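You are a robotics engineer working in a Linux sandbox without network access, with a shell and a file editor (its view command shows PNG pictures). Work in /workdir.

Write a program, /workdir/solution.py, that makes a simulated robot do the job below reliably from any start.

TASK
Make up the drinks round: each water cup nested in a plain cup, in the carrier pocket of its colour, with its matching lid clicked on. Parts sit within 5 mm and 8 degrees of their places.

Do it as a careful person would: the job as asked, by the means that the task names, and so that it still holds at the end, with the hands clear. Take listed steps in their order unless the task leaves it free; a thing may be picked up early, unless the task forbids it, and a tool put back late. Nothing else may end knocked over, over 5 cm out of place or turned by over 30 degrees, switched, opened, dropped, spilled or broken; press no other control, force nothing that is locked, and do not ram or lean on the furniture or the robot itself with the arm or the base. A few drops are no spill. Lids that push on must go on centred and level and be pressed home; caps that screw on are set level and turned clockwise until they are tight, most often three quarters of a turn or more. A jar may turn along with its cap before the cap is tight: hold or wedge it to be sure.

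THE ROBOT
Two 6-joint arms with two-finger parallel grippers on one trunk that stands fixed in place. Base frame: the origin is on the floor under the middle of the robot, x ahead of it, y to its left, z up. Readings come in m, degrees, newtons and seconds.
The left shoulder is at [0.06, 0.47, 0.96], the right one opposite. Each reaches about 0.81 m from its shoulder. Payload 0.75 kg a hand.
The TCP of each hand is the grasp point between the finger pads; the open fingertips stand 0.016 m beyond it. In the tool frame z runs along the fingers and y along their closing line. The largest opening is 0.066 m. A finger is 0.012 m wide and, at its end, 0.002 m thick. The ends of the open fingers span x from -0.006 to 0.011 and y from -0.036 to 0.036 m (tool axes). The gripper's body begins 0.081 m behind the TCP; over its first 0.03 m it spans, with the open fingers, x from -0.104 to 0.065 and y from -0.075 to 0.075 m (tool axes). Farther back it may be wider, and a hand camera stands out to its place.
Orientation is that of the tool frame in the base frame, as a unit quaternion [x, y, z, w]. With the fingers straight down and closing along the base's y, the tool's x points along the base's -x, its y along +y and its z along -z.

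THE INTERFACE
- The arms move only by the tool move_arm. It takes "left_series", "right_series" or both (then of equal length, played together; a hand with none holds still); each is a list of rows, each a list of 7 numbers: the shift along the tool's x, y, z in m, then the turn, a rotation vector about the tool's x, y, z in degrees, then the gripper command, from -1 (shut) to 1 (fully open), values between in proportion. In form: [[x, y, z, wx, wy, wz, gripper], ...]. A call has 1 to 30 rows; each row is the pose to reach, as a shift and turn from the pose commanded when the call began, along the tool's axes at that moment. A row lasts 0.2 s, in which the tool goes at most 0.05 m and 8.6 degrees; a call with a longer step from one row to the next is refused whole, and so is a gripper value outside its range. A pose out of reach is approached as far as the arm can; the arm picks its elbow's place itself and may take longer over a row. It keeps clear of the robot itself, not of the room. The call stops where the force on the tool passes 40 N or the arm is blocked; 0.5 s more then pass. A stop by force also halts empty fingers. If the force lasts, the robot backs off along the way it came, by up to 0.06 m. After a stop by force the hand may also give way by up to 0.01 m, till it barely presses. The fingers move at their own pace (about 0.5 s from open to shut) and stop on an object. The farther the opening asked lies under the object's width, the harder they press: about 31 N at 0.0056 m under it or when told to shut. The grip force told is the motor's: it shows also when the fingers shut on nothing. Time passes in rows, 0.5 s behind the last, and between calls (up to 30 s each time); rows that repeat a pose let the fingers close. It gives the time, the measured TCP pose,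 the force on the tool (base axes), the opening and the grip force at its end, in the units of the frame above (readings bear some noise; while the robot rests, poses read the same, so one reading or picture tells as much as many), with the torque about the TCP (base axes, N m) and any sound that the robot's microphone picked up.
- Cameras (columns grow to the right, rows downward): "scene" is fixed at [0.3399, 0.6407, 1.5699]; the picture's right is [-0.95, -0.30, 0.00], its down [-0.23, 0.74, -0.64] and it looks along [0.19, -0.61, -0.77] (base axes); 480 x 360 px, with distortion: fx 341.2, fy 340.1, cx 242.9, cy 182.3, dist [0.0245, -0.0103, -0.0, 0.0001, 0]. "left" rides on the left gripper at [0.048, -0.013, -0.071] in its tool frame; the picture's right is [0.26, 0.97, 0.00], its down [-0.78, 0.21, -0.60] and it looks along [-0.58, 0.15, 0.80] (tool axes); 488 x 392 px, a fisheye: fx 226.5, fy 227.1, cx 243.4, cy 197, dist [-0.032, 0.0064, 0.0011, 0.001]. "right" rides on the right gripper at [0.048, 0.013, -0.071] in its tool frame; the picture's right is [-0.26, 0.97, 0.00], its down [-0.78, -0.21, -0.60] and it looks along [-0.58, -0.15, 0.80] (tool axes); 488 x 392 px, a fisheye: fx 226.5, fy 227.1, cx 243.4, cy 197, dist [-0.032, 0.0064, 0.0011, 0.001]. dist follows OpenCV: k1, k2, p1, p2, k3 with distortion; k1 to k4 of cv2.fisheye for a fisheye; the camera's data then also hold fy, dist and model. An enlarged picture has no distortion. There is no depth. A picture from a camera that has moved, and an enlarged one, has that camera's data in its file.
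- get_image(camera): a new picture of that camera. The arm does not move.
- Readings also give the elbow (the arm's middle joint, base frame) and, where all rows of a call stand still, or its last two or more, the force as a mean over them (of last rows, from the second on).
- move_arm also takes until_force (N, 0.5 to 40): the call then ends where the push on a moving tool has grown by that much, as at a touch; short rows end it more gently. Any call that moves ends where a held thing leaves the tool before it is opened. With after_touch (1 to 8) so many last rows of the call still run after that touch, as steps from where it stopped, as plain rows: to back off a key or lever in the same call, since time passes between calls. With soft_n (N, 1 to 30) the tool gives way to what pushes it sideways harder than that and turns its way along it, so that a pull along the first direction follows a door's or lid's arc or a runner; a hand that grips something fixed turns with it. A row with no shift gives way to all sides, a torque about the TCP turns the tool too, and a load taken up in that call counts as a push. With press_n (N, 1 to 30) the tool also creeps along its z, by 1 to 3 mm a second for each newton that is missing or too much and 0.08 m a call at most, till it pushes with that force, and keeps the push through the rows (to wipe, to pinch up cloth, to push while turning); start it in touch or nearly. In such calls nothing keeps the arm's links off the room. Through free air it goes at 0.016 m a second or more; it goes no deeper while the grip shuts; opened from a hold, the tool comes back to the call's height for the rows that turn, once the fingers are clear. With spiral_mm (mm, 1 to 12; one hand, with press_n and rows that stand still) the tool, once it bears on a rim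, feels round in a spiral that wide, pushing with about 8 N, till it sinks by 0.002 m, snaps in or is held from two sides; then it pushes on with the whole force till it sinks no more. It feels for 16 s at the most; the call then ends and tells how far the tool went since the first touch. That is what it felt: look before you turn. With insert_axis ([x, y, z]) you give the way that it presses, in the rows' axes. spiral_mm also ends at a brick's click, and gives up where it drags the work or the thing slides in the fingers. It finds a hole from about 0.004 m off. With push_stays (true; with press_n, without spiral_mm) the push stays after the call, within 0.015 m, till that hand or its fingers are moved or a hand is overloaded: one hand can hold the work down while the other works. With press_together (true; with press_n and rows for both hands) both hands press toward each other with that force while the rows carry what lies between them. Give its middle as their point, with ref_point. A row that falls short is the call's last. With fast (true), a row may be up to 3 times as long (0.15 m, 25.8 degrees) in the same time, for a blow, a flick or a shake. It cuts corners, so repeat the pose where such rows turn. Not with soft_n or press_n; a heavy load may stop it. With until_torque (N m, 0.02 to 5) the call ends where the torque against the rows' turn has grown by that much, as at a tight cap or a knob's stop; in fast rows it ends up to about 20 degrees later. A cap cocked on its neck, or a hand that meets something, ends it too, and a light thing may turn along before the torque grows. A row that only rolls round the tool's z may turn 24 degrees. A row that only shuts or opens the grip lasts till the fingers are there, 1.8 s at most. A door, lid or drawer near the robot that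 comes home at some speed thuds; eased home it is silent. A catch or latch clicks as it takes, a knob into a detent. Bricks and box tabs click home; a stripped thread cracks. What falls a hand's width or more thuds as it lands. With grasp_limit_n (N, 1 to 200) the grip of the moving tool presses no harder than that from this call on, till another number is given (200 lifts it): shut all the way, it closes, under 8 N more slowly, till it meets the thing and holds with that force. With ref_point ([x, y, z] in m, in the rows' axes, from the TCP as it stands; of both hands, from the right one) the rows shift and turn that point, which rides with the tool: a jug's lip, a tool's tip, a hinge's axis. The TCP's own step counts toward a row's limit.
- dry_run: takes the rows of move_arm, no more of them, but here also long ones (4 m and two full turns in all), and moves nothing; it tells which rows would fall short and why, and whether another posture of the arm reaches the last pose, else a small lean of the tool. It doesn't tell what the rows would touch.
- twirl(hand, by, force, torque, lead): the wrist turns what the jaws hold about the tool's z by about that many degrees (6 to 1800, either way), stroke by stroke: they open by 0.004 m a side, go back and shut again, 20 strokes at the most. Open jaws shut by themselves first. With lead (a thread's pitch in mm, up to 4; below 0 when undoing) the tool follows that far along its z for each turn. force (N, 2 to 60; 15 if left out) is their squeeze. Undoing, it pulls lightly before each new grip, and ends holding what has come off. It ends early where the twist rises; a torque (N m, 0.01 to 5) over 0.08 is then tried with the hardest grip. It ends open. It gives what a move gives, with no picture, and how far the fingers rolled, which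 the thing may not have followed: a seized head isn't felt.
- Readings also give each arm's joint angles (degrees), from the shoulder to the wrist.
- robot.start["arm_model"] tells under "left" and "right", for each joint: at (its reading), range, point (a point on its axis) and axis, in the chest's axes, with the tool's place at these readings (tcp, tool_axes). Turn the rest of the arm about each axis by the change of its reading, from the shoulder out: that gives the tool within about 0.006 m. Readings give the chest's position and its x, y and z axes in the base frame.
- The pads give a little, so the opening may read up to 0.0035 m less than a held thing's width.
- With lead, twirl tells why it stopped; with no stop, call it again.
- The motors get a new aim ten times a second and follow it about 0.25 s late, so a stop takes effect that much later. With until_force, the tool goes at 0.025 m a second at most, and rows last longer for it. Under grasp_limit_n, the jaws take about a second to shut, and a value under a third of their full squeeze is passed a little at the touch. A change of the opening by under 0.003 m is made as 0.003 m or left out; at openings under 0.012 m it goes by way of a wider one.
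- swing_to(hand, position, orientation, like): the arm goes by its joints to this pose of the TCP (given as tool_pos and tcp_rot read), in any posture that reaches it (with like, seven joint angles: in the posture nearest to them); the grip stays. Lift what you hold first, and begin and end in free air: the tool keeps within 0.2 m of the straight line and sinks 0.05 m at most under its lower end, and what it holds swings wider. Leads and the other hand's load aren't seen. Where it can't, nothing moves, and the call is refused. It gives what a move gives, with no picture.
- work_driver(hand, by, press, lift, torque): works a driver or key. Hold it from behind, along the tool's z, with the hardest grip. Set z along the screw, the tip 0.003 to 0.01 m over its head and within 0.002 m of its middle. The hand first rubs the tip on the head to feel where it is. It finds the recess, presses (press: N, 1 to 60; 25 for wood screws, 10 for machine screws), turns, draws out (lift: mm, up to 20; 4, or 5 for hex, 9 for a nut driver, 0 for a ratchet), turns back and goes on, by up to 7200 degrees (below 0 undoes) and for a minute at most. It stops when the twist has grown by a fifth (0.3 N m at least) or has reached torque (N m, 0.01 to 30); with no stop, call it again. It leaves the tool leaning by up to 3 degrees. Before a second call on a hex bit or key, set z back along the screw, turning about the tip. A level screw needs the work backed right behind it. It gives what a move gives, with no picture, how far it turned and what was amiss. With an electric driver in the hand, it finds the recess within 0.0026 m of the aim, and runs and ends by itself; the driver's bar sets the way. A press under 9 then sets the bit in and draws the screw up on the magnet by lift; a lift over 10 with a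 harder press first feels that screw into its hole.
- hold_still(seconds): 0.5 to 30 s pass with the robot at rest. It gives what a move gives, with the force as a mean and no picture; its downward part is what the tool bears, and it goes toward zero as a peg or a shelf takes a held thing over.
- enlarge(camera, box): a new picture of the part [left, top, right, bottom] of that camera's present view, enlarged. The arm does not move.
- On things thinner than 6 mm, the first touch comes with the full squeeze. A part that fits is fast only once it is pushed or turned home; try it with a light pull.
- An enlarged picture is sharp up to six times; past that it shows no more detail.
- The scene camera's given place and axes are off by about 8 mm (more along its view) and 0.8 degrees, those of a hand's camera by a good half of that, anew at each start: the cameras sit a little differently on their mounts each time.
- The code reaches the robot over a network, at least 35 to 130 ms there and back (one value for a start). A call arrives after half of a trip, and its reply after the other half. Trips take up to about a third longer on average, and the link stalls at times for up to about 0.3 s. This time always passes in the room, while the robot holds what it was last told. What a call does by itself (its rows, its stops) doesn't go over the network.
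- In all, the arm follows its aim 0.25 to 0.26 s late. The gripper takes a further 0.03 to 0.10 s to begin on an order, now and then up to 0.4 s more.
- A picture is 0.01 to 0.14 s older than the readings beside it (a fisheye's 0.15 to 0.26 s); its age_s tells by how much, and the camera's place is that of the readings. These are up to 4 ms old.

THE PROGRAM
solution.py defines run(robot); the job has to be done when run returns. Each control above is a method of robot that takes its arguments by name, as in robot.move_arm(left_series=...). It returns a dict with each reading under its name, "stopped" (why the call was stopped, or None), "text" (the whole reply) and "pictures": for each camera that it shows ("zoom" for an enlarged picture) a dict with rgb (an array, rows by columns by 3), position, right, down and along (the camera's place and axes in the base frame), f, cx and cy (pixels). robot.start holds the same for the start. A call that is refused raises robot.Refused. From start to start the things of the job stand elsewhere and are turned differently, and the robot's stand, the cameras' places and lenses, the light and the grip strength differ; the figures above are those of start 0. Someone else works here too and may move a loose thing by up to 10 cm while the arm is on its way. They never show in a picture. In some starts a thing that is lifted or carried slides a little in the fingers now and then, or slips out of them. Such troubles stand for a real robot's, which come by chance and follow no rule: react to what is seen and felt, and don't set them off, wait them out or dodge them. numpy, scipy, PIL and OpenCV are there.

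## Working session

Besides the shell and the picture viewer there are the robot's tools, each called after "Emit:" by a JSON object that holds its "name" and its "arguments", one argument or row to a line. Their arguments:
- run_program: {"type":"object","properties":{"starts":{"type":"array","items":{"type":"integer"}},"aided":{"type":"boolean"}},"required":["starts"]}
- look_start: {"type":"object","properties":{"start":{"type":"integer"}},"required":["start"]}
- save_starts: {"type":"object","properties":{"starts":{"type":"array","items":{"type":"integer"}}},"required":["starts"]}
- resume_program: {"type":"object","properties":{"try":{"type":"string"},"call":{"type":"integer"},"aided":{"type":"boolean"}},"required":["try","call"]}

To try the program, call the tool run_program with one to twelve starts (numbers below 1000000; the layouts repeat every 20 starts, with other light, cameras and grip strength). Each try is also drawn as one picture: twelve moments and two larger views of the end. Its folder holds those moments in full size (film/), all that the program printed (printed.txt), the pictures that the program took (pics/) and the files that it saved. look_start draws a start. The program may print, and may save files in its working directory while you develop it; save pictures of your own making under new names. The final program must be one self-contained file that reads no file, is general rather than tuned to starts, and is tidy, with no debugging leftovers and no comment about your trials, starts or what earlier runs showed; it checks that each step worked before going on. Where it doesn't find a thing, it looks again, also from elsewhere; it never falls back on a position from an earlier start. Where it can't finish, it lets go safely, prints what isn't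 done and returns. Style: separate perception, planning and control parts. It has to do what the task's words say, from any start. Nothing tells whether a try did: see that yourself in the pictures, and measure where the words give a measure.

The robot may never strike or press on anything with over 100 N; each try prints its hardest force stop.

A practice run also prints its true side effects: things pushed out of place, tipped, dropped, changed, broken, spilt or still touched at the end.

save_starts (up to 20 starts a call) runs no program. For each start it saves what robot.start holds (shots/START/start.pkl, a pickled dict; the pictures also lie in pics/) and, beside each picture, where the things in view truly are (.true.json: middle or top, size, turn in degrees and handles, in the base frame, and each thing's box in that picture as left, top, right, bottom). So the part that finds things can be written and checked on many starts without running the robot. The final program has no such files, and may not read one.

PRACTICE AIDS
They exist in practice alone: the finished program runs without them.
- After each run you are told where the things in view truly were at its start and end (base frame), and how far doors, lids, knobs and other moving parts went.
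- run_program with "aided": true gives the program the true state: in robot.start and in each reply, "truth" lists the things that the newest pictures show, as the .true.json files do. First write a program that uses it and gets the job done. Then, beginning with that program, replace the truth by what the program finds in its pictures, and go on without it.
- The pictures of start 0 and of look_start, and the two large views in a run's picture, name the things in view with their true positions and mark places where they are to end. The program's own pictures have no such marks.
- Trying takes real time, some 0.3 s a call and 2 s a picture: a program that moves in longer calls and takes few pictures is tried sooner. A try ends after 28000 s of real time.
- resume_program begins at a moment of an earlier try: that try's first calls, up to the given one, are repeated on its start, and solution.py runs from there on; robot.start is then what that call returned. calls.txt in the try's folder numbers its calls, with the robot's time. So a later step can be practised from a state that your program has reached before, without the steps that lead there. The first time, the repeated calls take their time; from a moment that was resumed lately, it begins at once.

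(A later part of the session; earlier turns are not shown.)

Emit:
{"name": "run_program", "arguments": {
  "starts": [108,117,102,103,119,109,110,111,112,113,114,115],
  "aided": true
}}

```text
start 108: the program ran to its end; ended at 561 s after 311 calls; force stops 0; side effects: none; picture: runs/047_start108/film.png
truly, at the start (base frame, m): cup carrier middle [0.532, -0.083, 0.771], turned -91.0 degrees; plain cup middle [0.589, 0.095, 0.786], turned 1.0 degrees; water cup middle [0.349, -0.354, 0.786], turned 106.0 degrees; plain cup middle [0.561, 0.235, 0.786], turned 75.0 degrees; water cup middle [0.517, -0.388, 0.786], turned -96.0 degrees; plain cup middle [0.446, 0.118, 0.786], turned -91.0 degrees; water cup middle [0.614, -0.384, 0.786], turned -63.0 degrees; plain cup middle [0.465, 0.239, 0.786], turned -42.0 degrees; water cup middle [0.612, -0.23, 0.786], turned -86.0 degrees; cup lid middle [0.378, -0.125, 0.763], turned -91.0 degrees; cup lid middle [0.382, 0.055, 0.763], turned -91.0 degrees; cup lid middle [0.376, -0.215, 0.763], turned -91.0 degrees; cup lid middle [0.38, -0.035, 0.763], turned -91.0 degrees; drinks tray middle [0.487, -0.082, 0.754], turned -91.0 degrees
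truly, at the end (base frame, m): cup carrier middle [0.532, -0.083, 0.771], turned -91.0 degrees; plain cup middle [0.486, -0.037, 0.79], turned -11.0 degrees; water cup middle [0.577, -0.039, 0.803], turned 123.0 degrees; plain cup middle [0.484, -0.129, 0.79], turned 43.0 degrees; water cup middle [0.577, -0.13, 0.803], turned -73.0 degrees; plain cup middle [0.577, -0.039, 0.79], turned -111.0 degrees; water cup middle [0.486, -0.037, 0.803], turned -29.0 degrees; plain cup middle [0.577, -0.13, 0.79], turned -73.0 degrees; water cup middle [0.484, -0.129, 0.802], turned -65.0 degrees; cup lid middle [0.577, -0.039, 0.838], turned -91.0 degrees; cup lid middle [0.577, -0.13, 0.838], turned -91.0 degrees; cup lid middle [0.486, -0.037, 0.838], turned -90.0 degrees; cup lid middle [0.484, -0.129, 0.837], turned -91.0 degrees
The round is made up.
calls 311 looks 96 robot time 561.1 wall 837

start 117: the program ran to its end; ended at 484 s after 273 calls; force stops 0; side effects: none; picture: runs/047_start117/film.png
truly, at the start (base frame, m): cup carrier middle [0.491, 0.035, 0.771], turned -89.0 degrees; plain cup middle [0.552, 0.247, 0.786], turned -14.0 degrees; water cup middle [0.333, -0.281, 0.786], turned 79.0 degrees; plain cup middle [0.573, 0.373, 0.786], turned -40.0 degrees; water cup middle [0.405, -0.167, 0.786], turned -89.0 degrees; plain cup middle [0.444, 0.202, 0.786], turned -178.0 degrees; water cup middle [0.435, -0.302, 0.786], turned -178.0 degrees; plain cup middle [0.324, 0.256, 0.786], turned 46.0 degrees; water cup middle [0.562, -0.137, 0.786], turned -122.0 degrees; cup lid middle [0.339, -0.013, 0.763], turned -89.0 degrees; cup lid middle [0.327, 0.358, 0.763], turned 5.0 degrees; cup lid middle [0.341, -0.103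, 0.763], turned -89.0 degrees; cup lid middle [0.337, 0.077, 0.763], turned -89.0 degrees; drinks tray middle [0.446, 0.034, 0.754], turned -89.0 degrees
truly, at the end (base frame, m): cup carrier middle [0.491, 0.035, 0.771], turned -89.0 degrees; plain cup middle [0.538, -0.009, 0.79], turned -34.0 degrees; water cup middle [0.537, 0.082, 0.803], turned 93.0 degrees; plain cup middle [0.537, 0.082, 0.79], turned -69.0 degrees; water cup middle [0.538, -0.009, 0.803], turned -88.0 degrees; plain cup middle [0.446, -0.011, 0.79], turned 164.0 degrees; water cup middle [0.443, 0.081, 0.804], turned -145.0 degrees; plain cup middle [0.443, 0.081, 0.79], turned 38.0 degrees; water cup middle [0.446, -0.011, 0.802], turned -106.0 degrees; cup lid middle [0.537, 0.082, 0.838], turned -89.0 degrees; cup lid middle [0.538, -0.009, 0.838], turned -89.0 degrees; cup lid middle [0.443, 0.081, 0.839], turned -90.0 degrees; cup lid middle [0.446, -0.011, 0.838], turned -89.0 degrees
The round is made up.
calls 273 looks 91 robot time 484.0 wall 764

start 102: the program ran to its end; ended at 545 s after 309 calls; force stops 0; side effects: none; picture: runs/047_start102/film.png
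truly, at the start (base frame, m): cup carrier middle [0.476, -0.055, 0.771], turned -90.0 degrees; plain cup middle [0.526, 0.097, 0.786], turned 154.0 degrees; water cup middle [0.367, -0.342, 0.786], turned 7.0 degrees; plain cup middle [0.504, 0.25, 0.786], turned -90.0 degrees; water cup middle [0.387, -0.256, 0.786], turned -90.0 degrees; plain cup middle [0.297, 0.21, 0.786], turned -8.0 degrees; water cup middle [0.495, -0.394, 0.786], turned -112.0 degrees; plain cup middle [0.412, 0.253, 0.786], turned 134.0 degrees; water cup middle [0.549, -0.259, 0.786], turned 127.0 degrees; cup lid middle [0.319, 0.098, 0.763], turned 48.0 degrees; cup lid middle [0.424, 0.13, 0.763], turned 179.0 degrees; cup lid middle [0.323, -0.191, 0.763], turned -90.0 degrees; cup lid middle [0.322, -0.011, 0.763], turned -90.0 degrees; drinks tray middle [0.431, -0.055, 0.754], turned -90.0 degrees
truly, at the end (base frame, m): cup carrier middle [0.476, -0.055, 0.771], turned -90.0 degrees; plain cup middle [0.522, -0.008, 0.79], turned 150.0 degrees; water cup middle [0.522, -0.008, 0.803], turned 25.0 degrees; plain cup middle [0.429, -0.011, 0.79], turned -119.0 degrees; water cup middle [0.523, -0.1, 0.803], turned -90.0 degrees; plain cup middle [0.523, -0.1, 0.79], turned -36.0 degrees; water cup middle [0.429, -0.011, 0.803], turned -65.0 degrees; plain cup middle [0.43, -0.102, 0.79], turned 105.0 degrees; water cup middle [0.43, -0.102, 0.802], turned 141.0 degrees; cup lid middle [0.522, -0.008, 0.839], turned -91.0 degrees; cup lid middle [0.523, -0.1, 0.838], turned -90.0 degrees; cup lid middle [0.429, -0.011, 0.839], turned -88.0 degrees; cup lid middle [0.43, -0.102, 0.837], turned -91.0 degrees
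Setback: the left arm was stopped: stopped in row 8 (left hand): the held thing left the tool; the commanded pose is now the measured one
The round is made up.
calls 309 looks 92 robot time 544.8 wall 770

start 103: the program ran to its end; ended at 551 s after 309 calls; force stops 0; side effects: none; picture: runs/047_start103/film.png
truly, at the start (base frame, m): cup carrier middle [0.532, -0.056, 0.771], turned -91.0 degrees; plain cup middle [0.616, 0.184, 0.786], turned 170.0 degrees; water cup middle [0.405, -0.352, 0.786], turned 26.0 degrees; plain cup middle [0.612, 0.278, 0.786], turned 62.0 degrees; water cup middle [0.469, -0.254, 0.786], turned 37.0 degrees; plain cup middle [0.498, 0.191, 0.786], turned 40.0 degrees; water cup middle [0.58, -0.367, 0.786], turned -64.0 degrees; plain cup middle [0.383, 0.27, 0.786], turned -35.0 degrees; water cup middle [0.603, -0.269, 0.786], turned -153.0 degrees; cup lid middle [0.378, -0.097, 0.763], turned -91.0 degrees; cup lid middle [0.382, 0.083, 0.763], turned -91.0 degrees; cup lid middle [0.375, -0.187, 0.763], turned -91.0 degrees; cup lid middle [0.38, -0.007, 0.763], turned -91.0 degrees; drinks tray middle [0.487, -0.055, 0.754], turned -91.0 degrees
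truly, at the end (base frame, m): cup carrier middle [0.531, -0.056, 0.771], turned -91.0 degrees; plain cup middle [0.487, -0.01, 0.79], turned 150.0 degrees; water cup middle [0.578, -0.01, 0.803], turned 50.0 degrees; plain cup middle [0.578, -0.01, 0.79], turned 32.0 degrees; water cup middle [0.576, -0.103, 0.803], turned 43.0 degrees; plain cup middle [0.576, -0.103, 0.79], turned 7.0 degrees; water cup middle [0.487, -0.01, 0.802], turned -30.0 degrees; plain cup middle [0.485, -0.102, 0.79], turned -58.0 degrees; water cup middle [0.485, -0.102, 0.803], turned -131.0 degrees; cup lid middle [0.487, -0.01, 0.838], turned -90.0 degrees; cup lid middle [0.485, -0.102, 0.838], turned -92.0 degrees
Setback: the fingers have missed the plain cup
The round is made up.
calls 309 looks 99 robot time 550.5 wall 840

start 119: the program ran to its end; ended at 633 s after 351 calls; force stops 0; side effects: none; picture: runs/047_start119/film.png
truly, at the start (base frame, m): cup carrier middle [0.548, 0.06, 0.771], turned -90.0 degrees; plain cup middle [0.609, 0.286, 0.786], turned 116.0 degrees; water cup middle [0.517, -0.277, 0.786], turned 95.0 degrees; plain cup middle [0.372, 0.278, 0.786], turned -100.0 degrees; water cup middle [0.369, -0.266, 0.786], turned 5.0 degrees; plain cup middle [0.615, 0.398, 0.786], turned -16.0 degrees; water cup middle [0.626, -0.267, 0.786], turned -110.0 degrees; plain cup middle [0.462, 0.388, 0.786], turned -18.0 degrees; water cup middle [0.595, -0.182, 0.786], turned 86.0 degrees; cup lid middle [0.395, 0.015, 0.763], turned -90.0 degrees; cup lid middle [0.395, 0.195, 0.763], turned -90.0 degrees; cup lid middle [0.468, -0.135, 0.763], turned -92.0 degrees; cup lid middle [0.395, 0.105, 0.763], turned -90.0 degrees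; drinks tray middle [0.503, 0.06, 0.754], turned -90.0 degrees
truly, at the end (base frame, m): cup carrier middle [0.548, 0.06, 0.771], turned -90.0 degrees; plain cup middle [0.593, 0.107, 0.79], turned 96.0 degrees; water cup middle [0.593, 0.107, 0.803], turned 150.0 degrees; plain cup middle [0.502, 0.105, 0.79], turned -115.0 degrees; water cup middle [0.592, 0.013, 0.805], turned 17.0 degrees; plain cup middle [0.5, 0.015, 0.79], turned -46.0 degrees; water cup middle [0.502, 0.105, 0.801], turned -79.0 degrees; plain cup middle [0.592, 0.013, 0.79], turned -47.0 degrees; water cup middle [0.5, 0.015, 0.803], turned 116.0 degrees; cup lid middle [0.593, 0.107, 0.838], turned -91.0 degrees; cup lid middle [0.592, 0.013, 0.841], turned -90.0 degrees; cup lid middle [0.502, 0.105, 0.837], turned -90.0 degrees; cup lid middle [0.5, 0.015, 0.838], turned -90.0 degrees
Setback: the plain cup has moved
The round is made up.
calls 351 looks 102 robot time 632.7 wall 899

start 109: the program ran to its end; ended at 546 s after 313 calls; force stops 0; side effects: none; picture: runs/047_start109/film.png
truly, at the start (base frame, m): cup carrier middle [0.496, 0.0, 0.771], turned -89.0 degrees; plain cup middle [0.556, 0.155, 0.786], turned 44.0 degrees; water cup middle [0.325, -0.249, 0.786], turned -165.0 degrees; plain cup middle [0.554, 0.301, 0.786], turned -19.0 degrees; water cup middle [0.409, -0.201, 0.786], turned -89.0 degrees; plain cup middle [0.422, 0.229, 0.786], turned 93.0 degrees; water cup middle [0.548, -0.278, 0.786], turned -16.0 degrees; plain cup middle [0.324, 0.304, 0.786], turned -147.0 degrees; water cup middle [0.506, -0.167, 0.786], turned -5.0 degrees; cup lid middle [0.343, -0.047, 0.763], turned -89.0 degrees; cup lid middle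 [0.34, 0.133, 0.763], turned -89.0 degrees; cup lid middle [0.345, -0.137, 0.763], turned -89.0 degrees; cup lid middle [0.342, 0.043, 0.763], turned -89.0 degrees; drinks tray middle [0.451, -0.001, 0.754], turned -89.0 degrees
truly, at the end (base frame, m): cup carrier middle [0.495, 0.0, 0.771], turned -89.0 degrees; plain cup middle [0.542, -0.047, 0.79], turned 26.0 degrees; water cup middle [0.54, 0.046, 0.803], turned -153.0 degrees; plain cup middle [0.54, 0.046, 0.79], turned -27.0 degrees; water cup middle [0.542, -0.047, 0.803], turned -82.0 degrees; plain cup middle [0.447, 0.045, 0.79], turned 83.0 degrees; water cup middle [0.447, 0.045, 0.802], turned 11.0 degrees; plain cup middle [0.45, -0.046, 0.79], turned -163.0 degrees; water cup middle [0.45, -0.046, 0.804], turned 5.0 degrees; cup lid middle [0.54, 0.046, 0.838], turned -89.0 degrees; cup lid middle [0.542, -0.047, 0.838], turned -87.0 degrees; cup lid middle [0.447, 0.045, 0.838], turned -88.0 degrees; cup lid middle [0.45, -0.046, 0.84], turned -89.0 degrees
Setback: the plain cup has moved
The round is made up.
calls 313 looks 98 robot time 545.5 wall 846

start 110: the program ran to its end; ended at 665 s after 360 calls; force stops 0; side effects: none; picture: runs/047_start110/film.png
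truly, at the start (base frame, m): cup carrier middle [0.586, -0.052, 0.771], turned -88.0 degrees; plain cup middle [0.617, 0.132, 0.786], turned -89.0 degrees; water cup middle [0.495, -0.341, 0.786], turned 129.0 degrees; plain cup middle [0.587, 0.279, 0.786], turned 46.0 degrees; water cup middle [0.54, -0.228, 0.786], turned 109.0 degrees; plain cup middle [0.523, 0.138, 0.786], turned -107.0 degrees; water cup middle [0.591, -0.35, 0.786], turned -116.0 degrees; plain cup middle [0.473, 0.285, 0.786], turned 90.0 degrees; water cup middle [0.654, -0.249, 0.786], turned -105.0 degrees; cup lid middle [0.435, -0.103, 0.763], turned -88.0 degrees; cup lid middle [0.415, 0.182, 0.763], turned -4.0 degrees; cup lid middle [0.439, -0.193, 0.763], turned -88.0 degrees; cup lid middle [0.432, -0.013, 0.763], turned -88.0 degrees; drinks tray middle [0.541, -0.054, 0.754], turned -88.0 degrees
truly, at the end (base frame, m): cup carrier middle [0.586, -0.052, 0.771], turned -88.0 degrees; plain cup middle [0.538, -0.007, 0.79], turned -106.0 degrees; plain cup middle [0.541, -0.1, 0.79], turned 2.0 degrees; water cup middle [0.633, -0.097, 0.803], turned 116.0 degrees; plain cup middle [0.633, -0.097, 0.79], turned -136.0 degrees; water cup middle [0.538, -0.007, 0.802], turned -88.0 degrees; plain cup middle [0.629, -0.006, 0.79], turned 76.0 degrees; water cup middle [0.541, -0.1, 0.802], turned -88.0 degrees; cup lid middle [0.629, -0.006, 0.838], turned -88.0 degrees; cup lid middle [0.633, -0.097, 0.839], turned -85.0 degrees; cup lid middle [0.538, -0.007, 0.838], turned -87.0 degrees; cup lid middle [0.541, -0.1, 0.838], turned -89.0 degrees
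Setback: the fingers have missed the plain cup
The round is made up.
calls 360 looks 111 robot time 665.3 wall 898

start 111: the program ran to its end; ended at 677 s after 359 calls; force stops 0; side effects: none; picture: runs/047_start111/film.png
truly, at the start (base frame, m): cup carrier middle [0.587, -0.072, 0.771], turned -90.0 degrees; plain cup middle [0.67, 0.08, 0.786], turned 10.0 degrees; water cup middle [0.453, -0.394, 0.786], turned 77.0 degrees; plain cup middle [0.673, 0.258, 0.786], turned 98.0 degrees; water cup middle [0.54, -0.236, 0.786], turned -11.0 degrees; plain cup middle [0.541, 0.126, 0.786], turned -90.0 degrees; water cup middle [0.599, -0.356, 0.786], turned -55.0 degrees; plain cup middle [0.411, 0.169, 0.786], turned 128.0 degrees; water cup middle [0.643, -0.256, 0.786], turned -22.0 degrees; cup lid middle [0.434, -0.118, 0.763], turned -90.0 degrees; cup lid middle [0.433, 0.062, 0.763], turned -90.0 degrees; cup lid middle [0.422, -0.27, 0.763], turned 84.0 degrees; cup lid middle [0.434, -0.028, 0.763], turned -90.0 degrees; drinks tray middle [0.542, -0.072, 0.754], turned -90.0 degrees
truly, at the end (base frame, m): cup carrier middle [0.587, -0.072, 0.771], turned -90.0 degrees; plain cup middle [0.54, -0.119, 0.79], turned -25.0 degrees; water cup middle [0.634, -0.026, 0.803], turned 103.0 degrees; plain cup middle [0.541, -0.028, 0.79], turned 66.0 degrees; water cup middle [0.633, -0.119, 0.803], turned -5.0 degrees; plain cup middle [0.633, -0.119, 0.79], turned -113.0 degrees; water cup middle [0.541, -0.028, 0.803], turned -24.0 degrees; plain cup middle [0.634, -0.026, 0.79], turned 103.0 degrees; water cup middle [0.54, -0.119, 0.802], turned -7.0 degrees; cup lid middle [0.634, -0.026, 0.838], turned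 -90.0 degrees; cup lid middle [0.633, -0.119, 0.838], turned -89.0 degrees; cup lid middle [0.541, -0.028, 0.838], turned -91.0 degrees; cup lid middle [0.54, -0.119, 0.837], turned -89.0 degrees
Setback: the yellow lid has moved
The round is made up.
calls 359 looks 113 robot time 677.2 wall 945

start 112: the program ran to its end; ended at 590 s after 335 calls; force stops 0; side effects: none; picture: runs/047_start112/film.png
truly, at the start (base frame, m): cup carrier middle [0.488, 0.05, 0.771], turned -174.0 degrees; plain cup middle [0.522, 0.255, 0.786], turned 108.0 degrees; water cup middle [0.347, -0.252, 0.786], turned 41.0 degrees; plain cup middle [0.422, 0.335, 0.786], turned -14.0 degrees; water cup middle [0.397, -0.164, 0.786], turned -91.0 degrees; plain cup middle [0.402, 0.236, 0.786], turned -91.0 degrees; water cup middle [0.574, -0.266, 0.786], turned 138.0 degrees; plain cup middle [0.336, 0.316, 0.786], turned -84.0 degrees; water cup middle [0.528, -0.139, 0.786], turned 46.0 degrees; cup lid middle [0.336, -0.008, 0.763], turned -91.0 degrees; cup lid middle [0.338, 0.172, 0.763], turned -91.0 degrees; cup lid middle [0.335, -0.098, 0.763], turned -91.0 degrees; cup lid middle [0.337, 0.082, 0.763], turned -91.0 degrees; drinks tray middle [0.444, 0.036, 0.754], turned -91.0 degrees
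truly, at the end (base frame, m): cup carrier middle [0.487, 0.051, 0.771], turned -173.0 degrees; plain cup middle [0.539, 0.011, 0.79], turned 89.0 degrees; water cup middle [0.539, 0.011, 0.803], turned 53.0 degrees; plain cup middle [0.527, 0.103, 0.79], turned -37.0 degrees; water cup middle [0.447, 0.001, 0.803], turned -89.0 degrees; plain cup middle [0.447, 0.001, 0.79], turned -107.0 degrees; water cup middle [0.527, 0.103, 0.802], turned 161.0 degrees; plain cup middle [0.436, 0.092, 0.79], turned -104.0 degrees; water cup middle [0.436, 0.092, 0.803], turned 75.0 degrees; cup lid middle [0.539, 0.011, 0.839], turned -167.0 degrees; cup lid middle [0.447, 0.001, 0.838], turned -174.0 degrees; cup lid middle [0.527, 0.103, 0.838], turned -173.0 degrees; cup lid middle [0.436, 0.092, 0.838], turned -174.0 degrees
Setback: the fingers have missed the plain cup
The round is made up.
calls 335 looks 98 robot time 590.2 wall 906

start 113: the program ran to its end; ended at 505 s after 295 calls; force stops 0; side effects: none; picture: runs/047_start113/film.png
truly, at the start (base frame, m): cup carrier middle [0.49, 0.04, 0.771], turned -90.0 degrees; plain cup middle [0.549, 0.217, 0.786], turned -11.0 degrees; water cup middle [0.414, -0.289, 0.786], turned 127.0 degrees; plain cup middle [0.555, 0.354, 0.786], turned -116.0 degrees; water cup middle [0.43, -0.179, 0.786], turned -172.0 degrees; plain cup middle [0.424, 0.21, 0.786], turned 71.0 degrees; water cup middle [0.576, -0.274, 0.786], turned -50.0 degrees; plain cup middle [0.36, 0.306, 0.786], turned 127.0 degrees; water cup middle [0.544, -0.123, 0.786], turned 146.0 degrees; cup lid middle [0.337, -0.006, 0.763], turned -90.0 degrees; cup lid middle [0.322, 0.197, 0.763], turned -128.0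 degrees; cup lid middle [0.324, -0.138, 0.763], turned -144.0 degrees; cup lid middle [0.337, 0.084, 0.763], turned -90.0 degrees; drinks tray middle [0.445, 0.04, 0.754], turned -90.0 degrees
truly, at the end (base frame, m): cup carrier middle [0.49, 0.04, 0.771], turned -90.0 degrees; plain cup middle [0.534, -0.005, 0.79], turned -28.0 degrees; water cup middle [0.536, 0.087, 0.803], turned 146.0 degrees; plain cup middle [0.536, 0.087, 0.79], turned -142.0 degrees; water cup middle [0.534, -0.005, 0.804], turned -170.0 degrees; plain cup middle [0.444, -0.007, 0.79], turned 53.0 degrees; water cup middle [0.442, 0.087, 0.801], turned -18.0 degrees; plain cup middle [0.442, 0.087, 0.79], turned 108.0 degrees; water cup middle [0.444, -0.007, 0.802], turned 161.0 degrees; cup lid middle [0.536, 0.087, 0.838], turned -89.0 degrees; cup lid middle [0.534, -0.005, 0.839], turned -94.0 degrees; cup lid middle [0.442, 0.087, 0.837], turned -90.0 degrees; cup lid middle [0.444, -0.007, 0.838], turned -90.0 degrees
The round is made up.
calls 295 looks 91 robot time 505.4 wall 789

start 114: the program ran to its end; ended at 578 s after 330 calls; force stops 0; side effects: none; picture: runs/047_start114/film.png
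truly, at the start (base frame, m): cup carrier middle [0.487, 0.016, 0.771], turned -91.0 degrees; plain cup middle [0.512, 0.178, 0.786], turned 167.0 degrees; water cup middle [0.306, -0.217, 0.786], turned -156.0 degrees; plain cup middle [0.502, 0.358, 0.786], turned 133.0 degrees; water cup middle [0.418, -0.154, 0.786], turned 165.0 degrees; plain cup middle [0.319, 0.298, 0.786], turned -172.0 degrees; water cup middle [0.474, -0.296, 0.786], turned -95.0 degrees; plain cup middle [0.4, 0.322, 0.786], turned -91.0 degrees; water cup middle [0.553, -0.184, 0.786], turned 99.0 degrees; cup lid middle [0.327, -0.036, 0.763], turned -1.0 degrees; cup lid middle [0.335, 0.152, 0.763], turned -91.0 degrees; cup lid middle [0.332, -0.118, 0.763], turned -91.0 degrees; cup lid middle [0.334, 0.062, 0.763], turned -91.0 degrees; drinks tray middle [0.442, 0.016, 0.754], turned -91.0 degrees
truly, at the end (base frame, m): cup carrier middle [0.487, 0.016, 0.771], turned -91.0 degrees; plain cup middle [0.532, -0.033, 0.79], turned 154.0 degrees; water cup middle [0.534, 0.063, 0.803], turned -153.0 degrees; plain cup middle [0.534, 0.063, 0.79], turned 99.0 degrees; water cup middle [0.532, -0.033, 0.803], turned 172.0 degrees; plain cup middle [0.44, 0.063, 0.79], turned 173.0 degrees; water cup middle [0.44, 0.063, 0.803], turned -62.0 degrees; plain cup middle [0.44, -0.03, 0.79], turned -129.0 degrees; water cup middle [0.44, -0.03, 0.803], turned 123.0 degrees; cup lid middle [0.534, 0.063, 0.838], turned -90.0 degrees; cup lid middle [0.532, -0.033, 0.838], turned -90.0 degrees; cup lid middle [0.44, 0.063, 0.839], turned -91.0 degrees; cup lid middle [0.44, -0.03, 0.839], turned -90.0 degrees
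Setback: the fingers have missed the plain cup
The round is made up.
calls 330 looks 105 robot time 577.7 wall 867

start 115: the program ran to its end; ended at 809 s after 438 calls; force stops 0; side effects: none; picture: runs/047_start115/film.png
truly, at the start (base frame, m): cup carrier middle [0.487, -0.005, 0.771], turned -90.0 degrees; plain cup middle [0.563, 0.212, 0.786], turned -153.0 degrees; water cup middle [0.319, -0.22, 0.786], turned -91.0 degrees; plain cup middle [0.545, 0.338, 0.786], turned 149.0 degrees; water cup middle [0.42, -0.175, 0.786], turned -86.0 degrees; plain cup middle [0.326, 0.24, 0.786], turned -55.0 degrees; water cup middle [0.499, -0.3, 0.786], turned -118.0 degrees; plain cup middle [0.43, 0.302, 0.786], turned -145.0 degrees; water cup middle [0.563, -0.184, 0.786], turned 65.0 degrees; cup lid middle [0.325, -0.336, 0.763], turned -68.0 degrees; cup lid middle [0.335, 0.131, 0.763], turned -90.0 degrees; cup lid middle [0.324, -0.048, 0.763], turned -66.0 degrees; cup lid middle [0.334, 0.041, 0.763], turned -90.0 degrees; drinks tray middle [0.442, -0.005, 0.754], turned -90.0 degrees
truly, at the end (base frame, m): cup carrier middle [0.487, -0.005, 0.771], turned -90.0 degrees; plain cup middle [0.533, 0.041, 0.79], turned -160.0 degrees; water cup middle [0.533, 0.041, 0.803], turned -88.0 degrees; plain cup middle [0.442, 0.042, 0.79], turned 117.0 degrees; water cup middle [0.535, -0.051, 0.805], turned -83.0 degrees; plain cup middle [0.535, -0.051, 0.79], turned -61.0 degrees; water cup middle [0.442, 0.042, 0.803], turned -81.0 degrees; plain cup middle [0.44, -0.052, 0.79], turned -171.0 degrees; water cup middle [0.44, -0.052, 0.802], turned 82.0 degrees; cup lid middle [0.489, -0.072, 0.814], turned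 -76.0 degrees; cup lid middle [0.535, -0.051, 0.84], turned -89.0 degrees; cup lid middle [0.442, 0.042, 0.838], turned -88.0 degrees; cup lid middle [0.44, -0.052, 0.838], turned -90.0 degrees
Setback: the right arm was stopped: stopped in row 23 (right hand): the held thing left the tool; the commanded pose is now the measured one
Not done: the red lid of the red pocket.
calls 438 looks 143 robot time 808.8 wall 1072
```

```bash
cd /workdir && ls runs | tail -30 && wc -l src/*.py && cat dev/build.py
```

```text
042_start78
042_start79
042_start80
042_start81
042_start82
042_start83
042_start84
042_start85
042_start86
042_start87
042_start88
043_start77
043_start82
043_start83
043_start88
044_start77
045_start77
046_start77
047_start102
047_start103
047_start108
047_start109
047_start110
047_start111
047_start112
047_start113
047_start114
047_start115
047_start117
047_start119
  227 src/00_geometry.py
  498 src/10_perception.py
  381 src/20_scene.py
  207 src/30_planning.py
  276 src/40_control.py
  332 src/50_job.py
 1921 total
import sys,glob
s=''.join(open(f).read() for f in sorted(glob.glob('/workdir/src/*.py')))
if sys.argv[1:2]!=['final']:
    s+=open('/workdir/dev/wrap.py').read()
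    if len(sys.argv)==2: s+=open(sys.argv[1]).read()
    if len(sys.argv)>2: s+='RESUME = (%r, %s)\n'%(sys.argv[1],sys.argv[2])
    if len(sys.argv)>3: s+=open(sys.argv[3]).read()
compile(s,'solution.py','exec');open('/workdir/solution.py','w').write(s);print(len(s.splitlines()),'lines')
```

```bash
cd /workdir && cat src/50_job.py
```

```text
# ======================================================================================
# The job: one transfer after another, each checked before the next begins
# ======================================================================================

# Places at which the carrier is looked for, and places around it at which the parts are.
FIRST_VIEWS = ((0.52, 0.02), (0.50, 0.12), (0.50, -0.1), (0.44, 0.0), (0.60, 0.0), (0.4, 0.15),
               (0.4, -0.15), (0.6, 0.15), (0.6, -0.15))
SURVEY = np.array([(-0.06, -0.28), (-0.15, -0.1), (-0.15, 0.1), (-0.06, 0.28), (-0.14, 0.36),
                   (0.04, 0.18), (0.04, -0.18), (-0.14, -0.36), (0.04, -0.38), (0.0, 0.0),
                   (-0.2, 0.0), (0.04, 0.38)])
AROUND = np.array([(0.0, 0.0), (-0.07, 0.07), (-0.07, -0.07), (0.07, 0.0)])
# Tolerances across, in height and in lean.
ROUGH = np.array([0.0015, 0.004, 1.5 * DEG])
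CLOSE = np.array([0.0012, 0.002, 1.5 * DEG])
EXACT = np.array([0.0008, 0.0015, 1.2 * DEG])
PRESS_FORCES = (2, 5, 8, 11, 14, 18)
MOST_STEPS, MOST_FAILURES = 100, 9  # in all, and for one part


class Job:
    def __init__(self, robot):
        self.troubles = (Setback, robot.Refused)
        self.scene = Scene({hand: Chain(robot.start, hand) for hand in HANDS})
        self.arms = {hand: Arm(robot, hand, self.scene.bodies[hand]) for hand in HANDS}
        self.out = set(HANDS)  # the hands that are not parked
        self.pick = None  # the transfer under way
        self.unfound = []  # the parts that the last survey left missing
        self.failures = np.zeros((len(CORNERS), len(LAYERS) + 1), int)  # by pocket and layer

    @property
    def holder(self):
        return next((arm for arm in self.arms.values() if arm.held), None)

    @property
    def missing(self):
        return self.scene.missing([self.holder.held] if self.holder else [])

    # ---- looking

    def look(self, arm):
        view = arm.view()
        self.scene.begin(view)
        view.aim()
        if arm.held and not self.check_hold(arm, view):
            raise Setback(f"the {arm.held} is not in the fingers as it should be")
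        self.scene.observe(view)

    def check_hold(self, arm, view):
        """Measure how the part lies in the fingers.  Returns whether it shows there."""
        thing = arm.held
        spread = np.r_[[0.003] * 3, 4 * DEG, 4 * DEG, 0.01 * DEG]
        starts = np.outer([0, -0.007, -0.014], UP)
        if not seek_thing(view.picture, thing, spread, self.scene.stacked, starts):
            return False
        if thing.kind == "lid":
            read_sip_hole(view.picture, thing, [])
        arm.grip = thing.pose.inverse() @ view.tool
        return True

    def sight(self, arm, mark):
        """Take a picture, and make sure that the thing `mark` is still where the map has it."""
        self.look(arm)
        if mark is None:
            return
        if mark not in self.scene.located:
            raise Setback(f"the {mark} has moved")
        if mark.match is not None and mark.match < DOUBTFUL:
            self.scene.forget(mark)
            raise Setback(f"the {mark} does not show where it should")

    def look_at(self, hand, place):
        arm = self.use(hand)
        arm.grip = Pose([0, 0, 0])
        arm.travel(viewpoint(arm.chain, place))
        self.look(arm)

    def find_carrier(self):
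        """Line both cameras up by the carrier.  Returns whether that has been done."""
        for hand, body in self.scene.bodies.items():
            for place in FIRST_VIEWS:
                if not body.aligned:
                    self.attempt(self.look_at, hand, place)
        return all(body.aligned for body in self.scene.bodies.values())

    def survey(self, shift=(0, 0)):
        """Look about till every part is on the map, first where parts were last seen."""
        scene = self.scene
        free = [arm for arm in self.arms.values() if not arm.held]
        places = [place[:2] + offset for offset in AROUND for place in scene.vacated[-3:]]
        for place in [*places, *(scene.carrier.pose.p[:2] + SURVEY + shift)]:
            if self.missing:
                arm = min(free, key=lambda arm: np.linalg.norm(arm.chain.shoulder[:2] - place))
                self.look_at(arm.hand, place)
        scene.vacated, self.unfound = [], self.missing

    # ---- moving

    def use(self, hand):
        """Clear the way for one arm."""
        for other in self.out - {hand}:
            self.park(self.arms[other])
        self.out.add(hand)
        return self.arms[hand]

    def park(self, arm):
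        if arm.held:
            tilt = math.acos(-arm.grip.R[2, 2])
        else:
            arm.grip, tilt = Pose([0, 0, 0]), 10 * DEG
        arm.travel(parking(arm.chain, tilt) @ arm.grip.inverse())
        arm.in_step = False  # any stop of the other arm resets this one's command too
        self.out.discard(arm.hand)

    def hover(self, arm, goal):
        """Go over everything else to the place above `goal`."""
        arm.travel(Pose([*goal.p[:2], carrying_height(self.scene)], goal.R))

    def steer(self, arm, mark, goal, height, tolerance):
        """Bring the frame to `height` over `goal()`, which goes by the thing `mark`, and see
        that it is there."""
        for _ in range(4):
            aim = goal().shifted(height * UP)
            arm.settle(aim, tolerance)
            self.sight(arm, mark)
            seen = goal().shifted(height * UP)
            if np.linalg.norm(seen.p - aim.p) > 0.012:
                raise Setback(f"the {mark} has moved")
            if (arm.miss(seen) < 1.3 * tolerance).all():
                return
        if (arm.miss(seen) > 2.5 * tolerance).any():
            raise Setback(f"the {arm.hand} hand does not come to rest over the {mark or 'tray'}")

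    # ---- one transfer

    def take(self, pick):
        arm, thing, scene = self.use(pick.hand), pick.thing, self.scene
        arm.grip, arm.fingers, yaw = pick.grip, open_width(thing), thing.pose.yaw

        def goal():
            if thing not in scene.parts_for(pick.pocket):
                raise Setback(f"the {thing} is not the part to be taken next")
            return Pose(thing.pose.p).spun(yaw)

        self.hover(arm, goal())
        scene.allow_slide(thing, 0.002)
        self.sight(arm, thing)
        grip = thing.pose.inverse() @ goal() @ pick.grip
        if not Planner(scene, thing, pick.pocket).allows(pick.hand, grip):
            raise Setback(f"the {thing} cannot be taken as planned")
        self.steer(arm, thing, goal, 0.024, ROUGH)
        self.steer(arm, thing, goal, 0, CLOSE)
        arm.set_fingers(*closing(thing))
        if not arm.gripping:
            scene.forget(thing)
            raise Setback(f"the fingers have missed the {thing}")
        pick.origin = goal()
        arm.grip = thing.pose.inverse() @ arm.body.tool(arm.q)[0]
        arm.held, thing.pinch = thing, arm.grip.R[:, 1]
        thing.squeeze = max(0, 1 - (arm.opening + PAD_GIVE) / thing.width)
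        scene.remove(thing)
        arm.rise(carrying_height(scene))
        self.look(arm)

    def deliver(self, pick):
        arm, thing, scene = self.use(pick.hand), pick.thing, self.scene
        if str(thing) != str(scene.next_part(pick.pocket)):
            raise Setback(f"the pocket is not ready for the {thing}")
        placing = Planner(scene, thing, pick.pocket).placing(arm.hand, arm.grip)
        if placing is None:
            self.put_back(pick)
            raise Setback(f"the {thing} cannot be delivered as it is held")
        if placing.spot:
            self.set_down(arm, placing.spot.spun(placing.spin))
            return
        stack = scene.stacks[pick.pocket]
        layer, mark = len(stack), stack[-1] if stack else scene.carrier

        def goal():
            if len(stack) != layer:
                raise Setback(f"the {mark} does not sit in its place")
            return scene.seat(pick.pocket, layer).spun(placing.spin)

        self.hover(arm, goal())
        scene.allow_slide(scene.carrier, 0.002)
        self.sight(arm, mark)
        if thing.kind == "cup":
            self.nest(arm, mark, goal)
        else:
            self.press(arm, mark, goal)
        self.let_go(arm, goal(), stack)
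        if thing not in stack:
            raise Setback(f"the {thing} does not sit in its place")

    def nest(self, arm, mark, goal):
        """Lower the held cup into the pocket or the cup `mark`."""
        self.steer(arm, mark, goal, mark.top[2] - goal().p[2] + 0.008, ROUGH)
        down = goal().shifted(release_height(arm.held, arm.grip) * UP)
        arm.settle(down.shifted(0.005 * UP), ROUGH * [1.2, 0.75, 1])
        arm.lower(down)
        if (arm.miss(down) > 3 * CLOSE * [1.5, 1, 1]).any():
            raise Setback(f"the {arm.held} does not go into the {mark}")

    def press(self, arm, mark, goal):
        """Centre the held lid on the cup `mark`, and press harder and harder till it clicks."""
        clicks = arm.clicks
        outward = unit((goal().p - arm.chain.shoulder) * [1, 1, 0])  # a push draws the hand inward
        for forces in (PRESS_FORCES[:-1], PRESS_FORCES):
            self.steer(arm, mark, goal, 0.009, CLOSE)
            arm.settle(goal().shifted(0.0052 * UP + 0.001 * outward), EXACT)
            centred = arm.q
            for force in (*forces, 0):
                arm.push(centred, force)
                if arm.clicks > clicks:
                    arm.held.clicked = True
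                    return
        raise Setback(f"the {arm.held} does not click")

    def set_down(self, arm, spot):
        """Stand the held part on the tray, from where it can be taken by another grip."""
        self.hover(arm, spot)
        self.steer(arm, None, lambda: spot, 0.012, 2 * ROUGH)
        arm.settle(spot, ROUGH * [2, 0.4, 1])
        self.let_go(arm, spot)

    def put_back(self, pick):
        """Stand the held part where it was taken from."""
        arm = self.use(pick.hand)
        spot = Pose(pick.origin.p).spun((pick.origin @ pick.grip @ arm.grip.inverse()).yaw)
        self.hover(arm, spot)
        arm.reach(spot)
        self.let_go(arm, spot)

    def let_go(self, arm, pose, stack=None):
        thing, scene = arm.held, self.scene
        arm.release(open_width(thing))
        arm.held, thing.pose, thing.pinch = None, pose, np.zeros(3)
        scene.add(thing, scene.ON_TRAY if pose.p[2] < TRAY_Z + 0.002 else scene.IN_CARRIER)
        if stack is not None:
            stack.append(thing)
        arm.rise(carrying_height(scene))
        self.look(arm)

    # ---- the whole round

    def open_pockets(self):
        """The pockets to be filled next: one layer is finished before the next is begun."""
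        layers = {pocket: len(stack) for pocket, stack in enumerate(self.scene.stacks)
                  if len(stack) in LAYERS and self.failures[pocket].max() < MOST_FAILURES}
        return [pocket for pocket in layers if layers[pocket] == min(layers.values())]

    def step(self):
        """Do the next thing that is to be done.  Returns False when there is none."""
        if not self.find_carrier():
            return False
        if self.missing not in ([], self.unfound):
            self.survey()
        if "carrier" in self.missing:
            self.survey((0.04, 0.05))
            return "carrier" not in self.missing
        if self.holder:
            self.deliver(self.pick)
            self.pick = None
            return True
        pockets = self.open_pockets()
        self.pick = next_pick(self.scene, pockets)
        if self.pick:
            self.take(self.pick)
        elif pockets:
            self.failures[pockets] += MOST_FAILURES // 3
            self.survey(0.05 * ring(3)[self.failures[pockets].max() // 3 % 3, :2])
        return bool(pockets)

    def recover(self):
        """After a setback, bring the hands clear, with nothing in them that is not held well."""
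        pick, scene = self.pick, self.scene
        for hand in sorted(self.out):
            arm = self.arms[hand]
            if pick and not arm.held and arm.fingers < open_width(pick.thing):
                arm.set_fingers(open_width(pick.thing))
            arm.rise(carrying_height(scene))
            if arm.held and not (arm.gripping or self.check_hold(arm, arm.view())):
                scene.vacated.append(arm.frame.p)
                arm.held = None
        if pick:
            layer = len(scene.stacks[pick.pocket])
            self.failures[pick.pocket, layer] += 1
            if self.holder and (self.failures[pick.pocket, layer] % 3 == 0
                                or str(pick.thing) != str(scene.next_part(pick.pocket))):
                self.put_back(pick)

    def attempt(self, action, *arguments):
        """Run an action.  Returns its result, or the trouble that ended it."""
        try:
            return action(*arguments)
        except self.troubles as trouble:
            print(f"Setback: {trouble}")
            return trouble

    def carry_out(self):
        outcome = True
        for _ in range(MOST_STEPS):
            outcome = self.attempt(self.recover if isinstance(outcome, Exception) else self.step)
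            if outcome is False:
                break
        self.withdraw()
        self.report()

    def withdraw(self):
        """Leave nothing in the hands, and take them away from the work."""
        for _ in range(3):
            self.pick = self.pick if self.holder else None
            if self.holder:
                self.attempt(self.put_back, self.pick)
            outcomes = [self.attempt(self.recover)]
            outcomes += [self.attempt(self.park, self.arms[hand]) for hand in sorted(self.out)]
            if not self.holder and not any(outcomes):
                return

    def report(self):
        scene = self.scene
        if "carrier" in self.missing:
            print("Not done: the carrier was not found.")
            return
        undone = [f"the {part_of_stack(colour, layer)} of the {colour} pocket"
                  for pocket, (colour, stack) in enumerate(zip(scene.carrier.colour, scene.stacks))
                  for layer in LAYERS
                  if layer >= len(stack) or not scene.sits_in(stack[layer], pocket, layer)]
        print(f"Not done: {', '.join(undone)}." if undone else "The round is made up.")


def run(robot):
    Job(robot).carry_out()
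```

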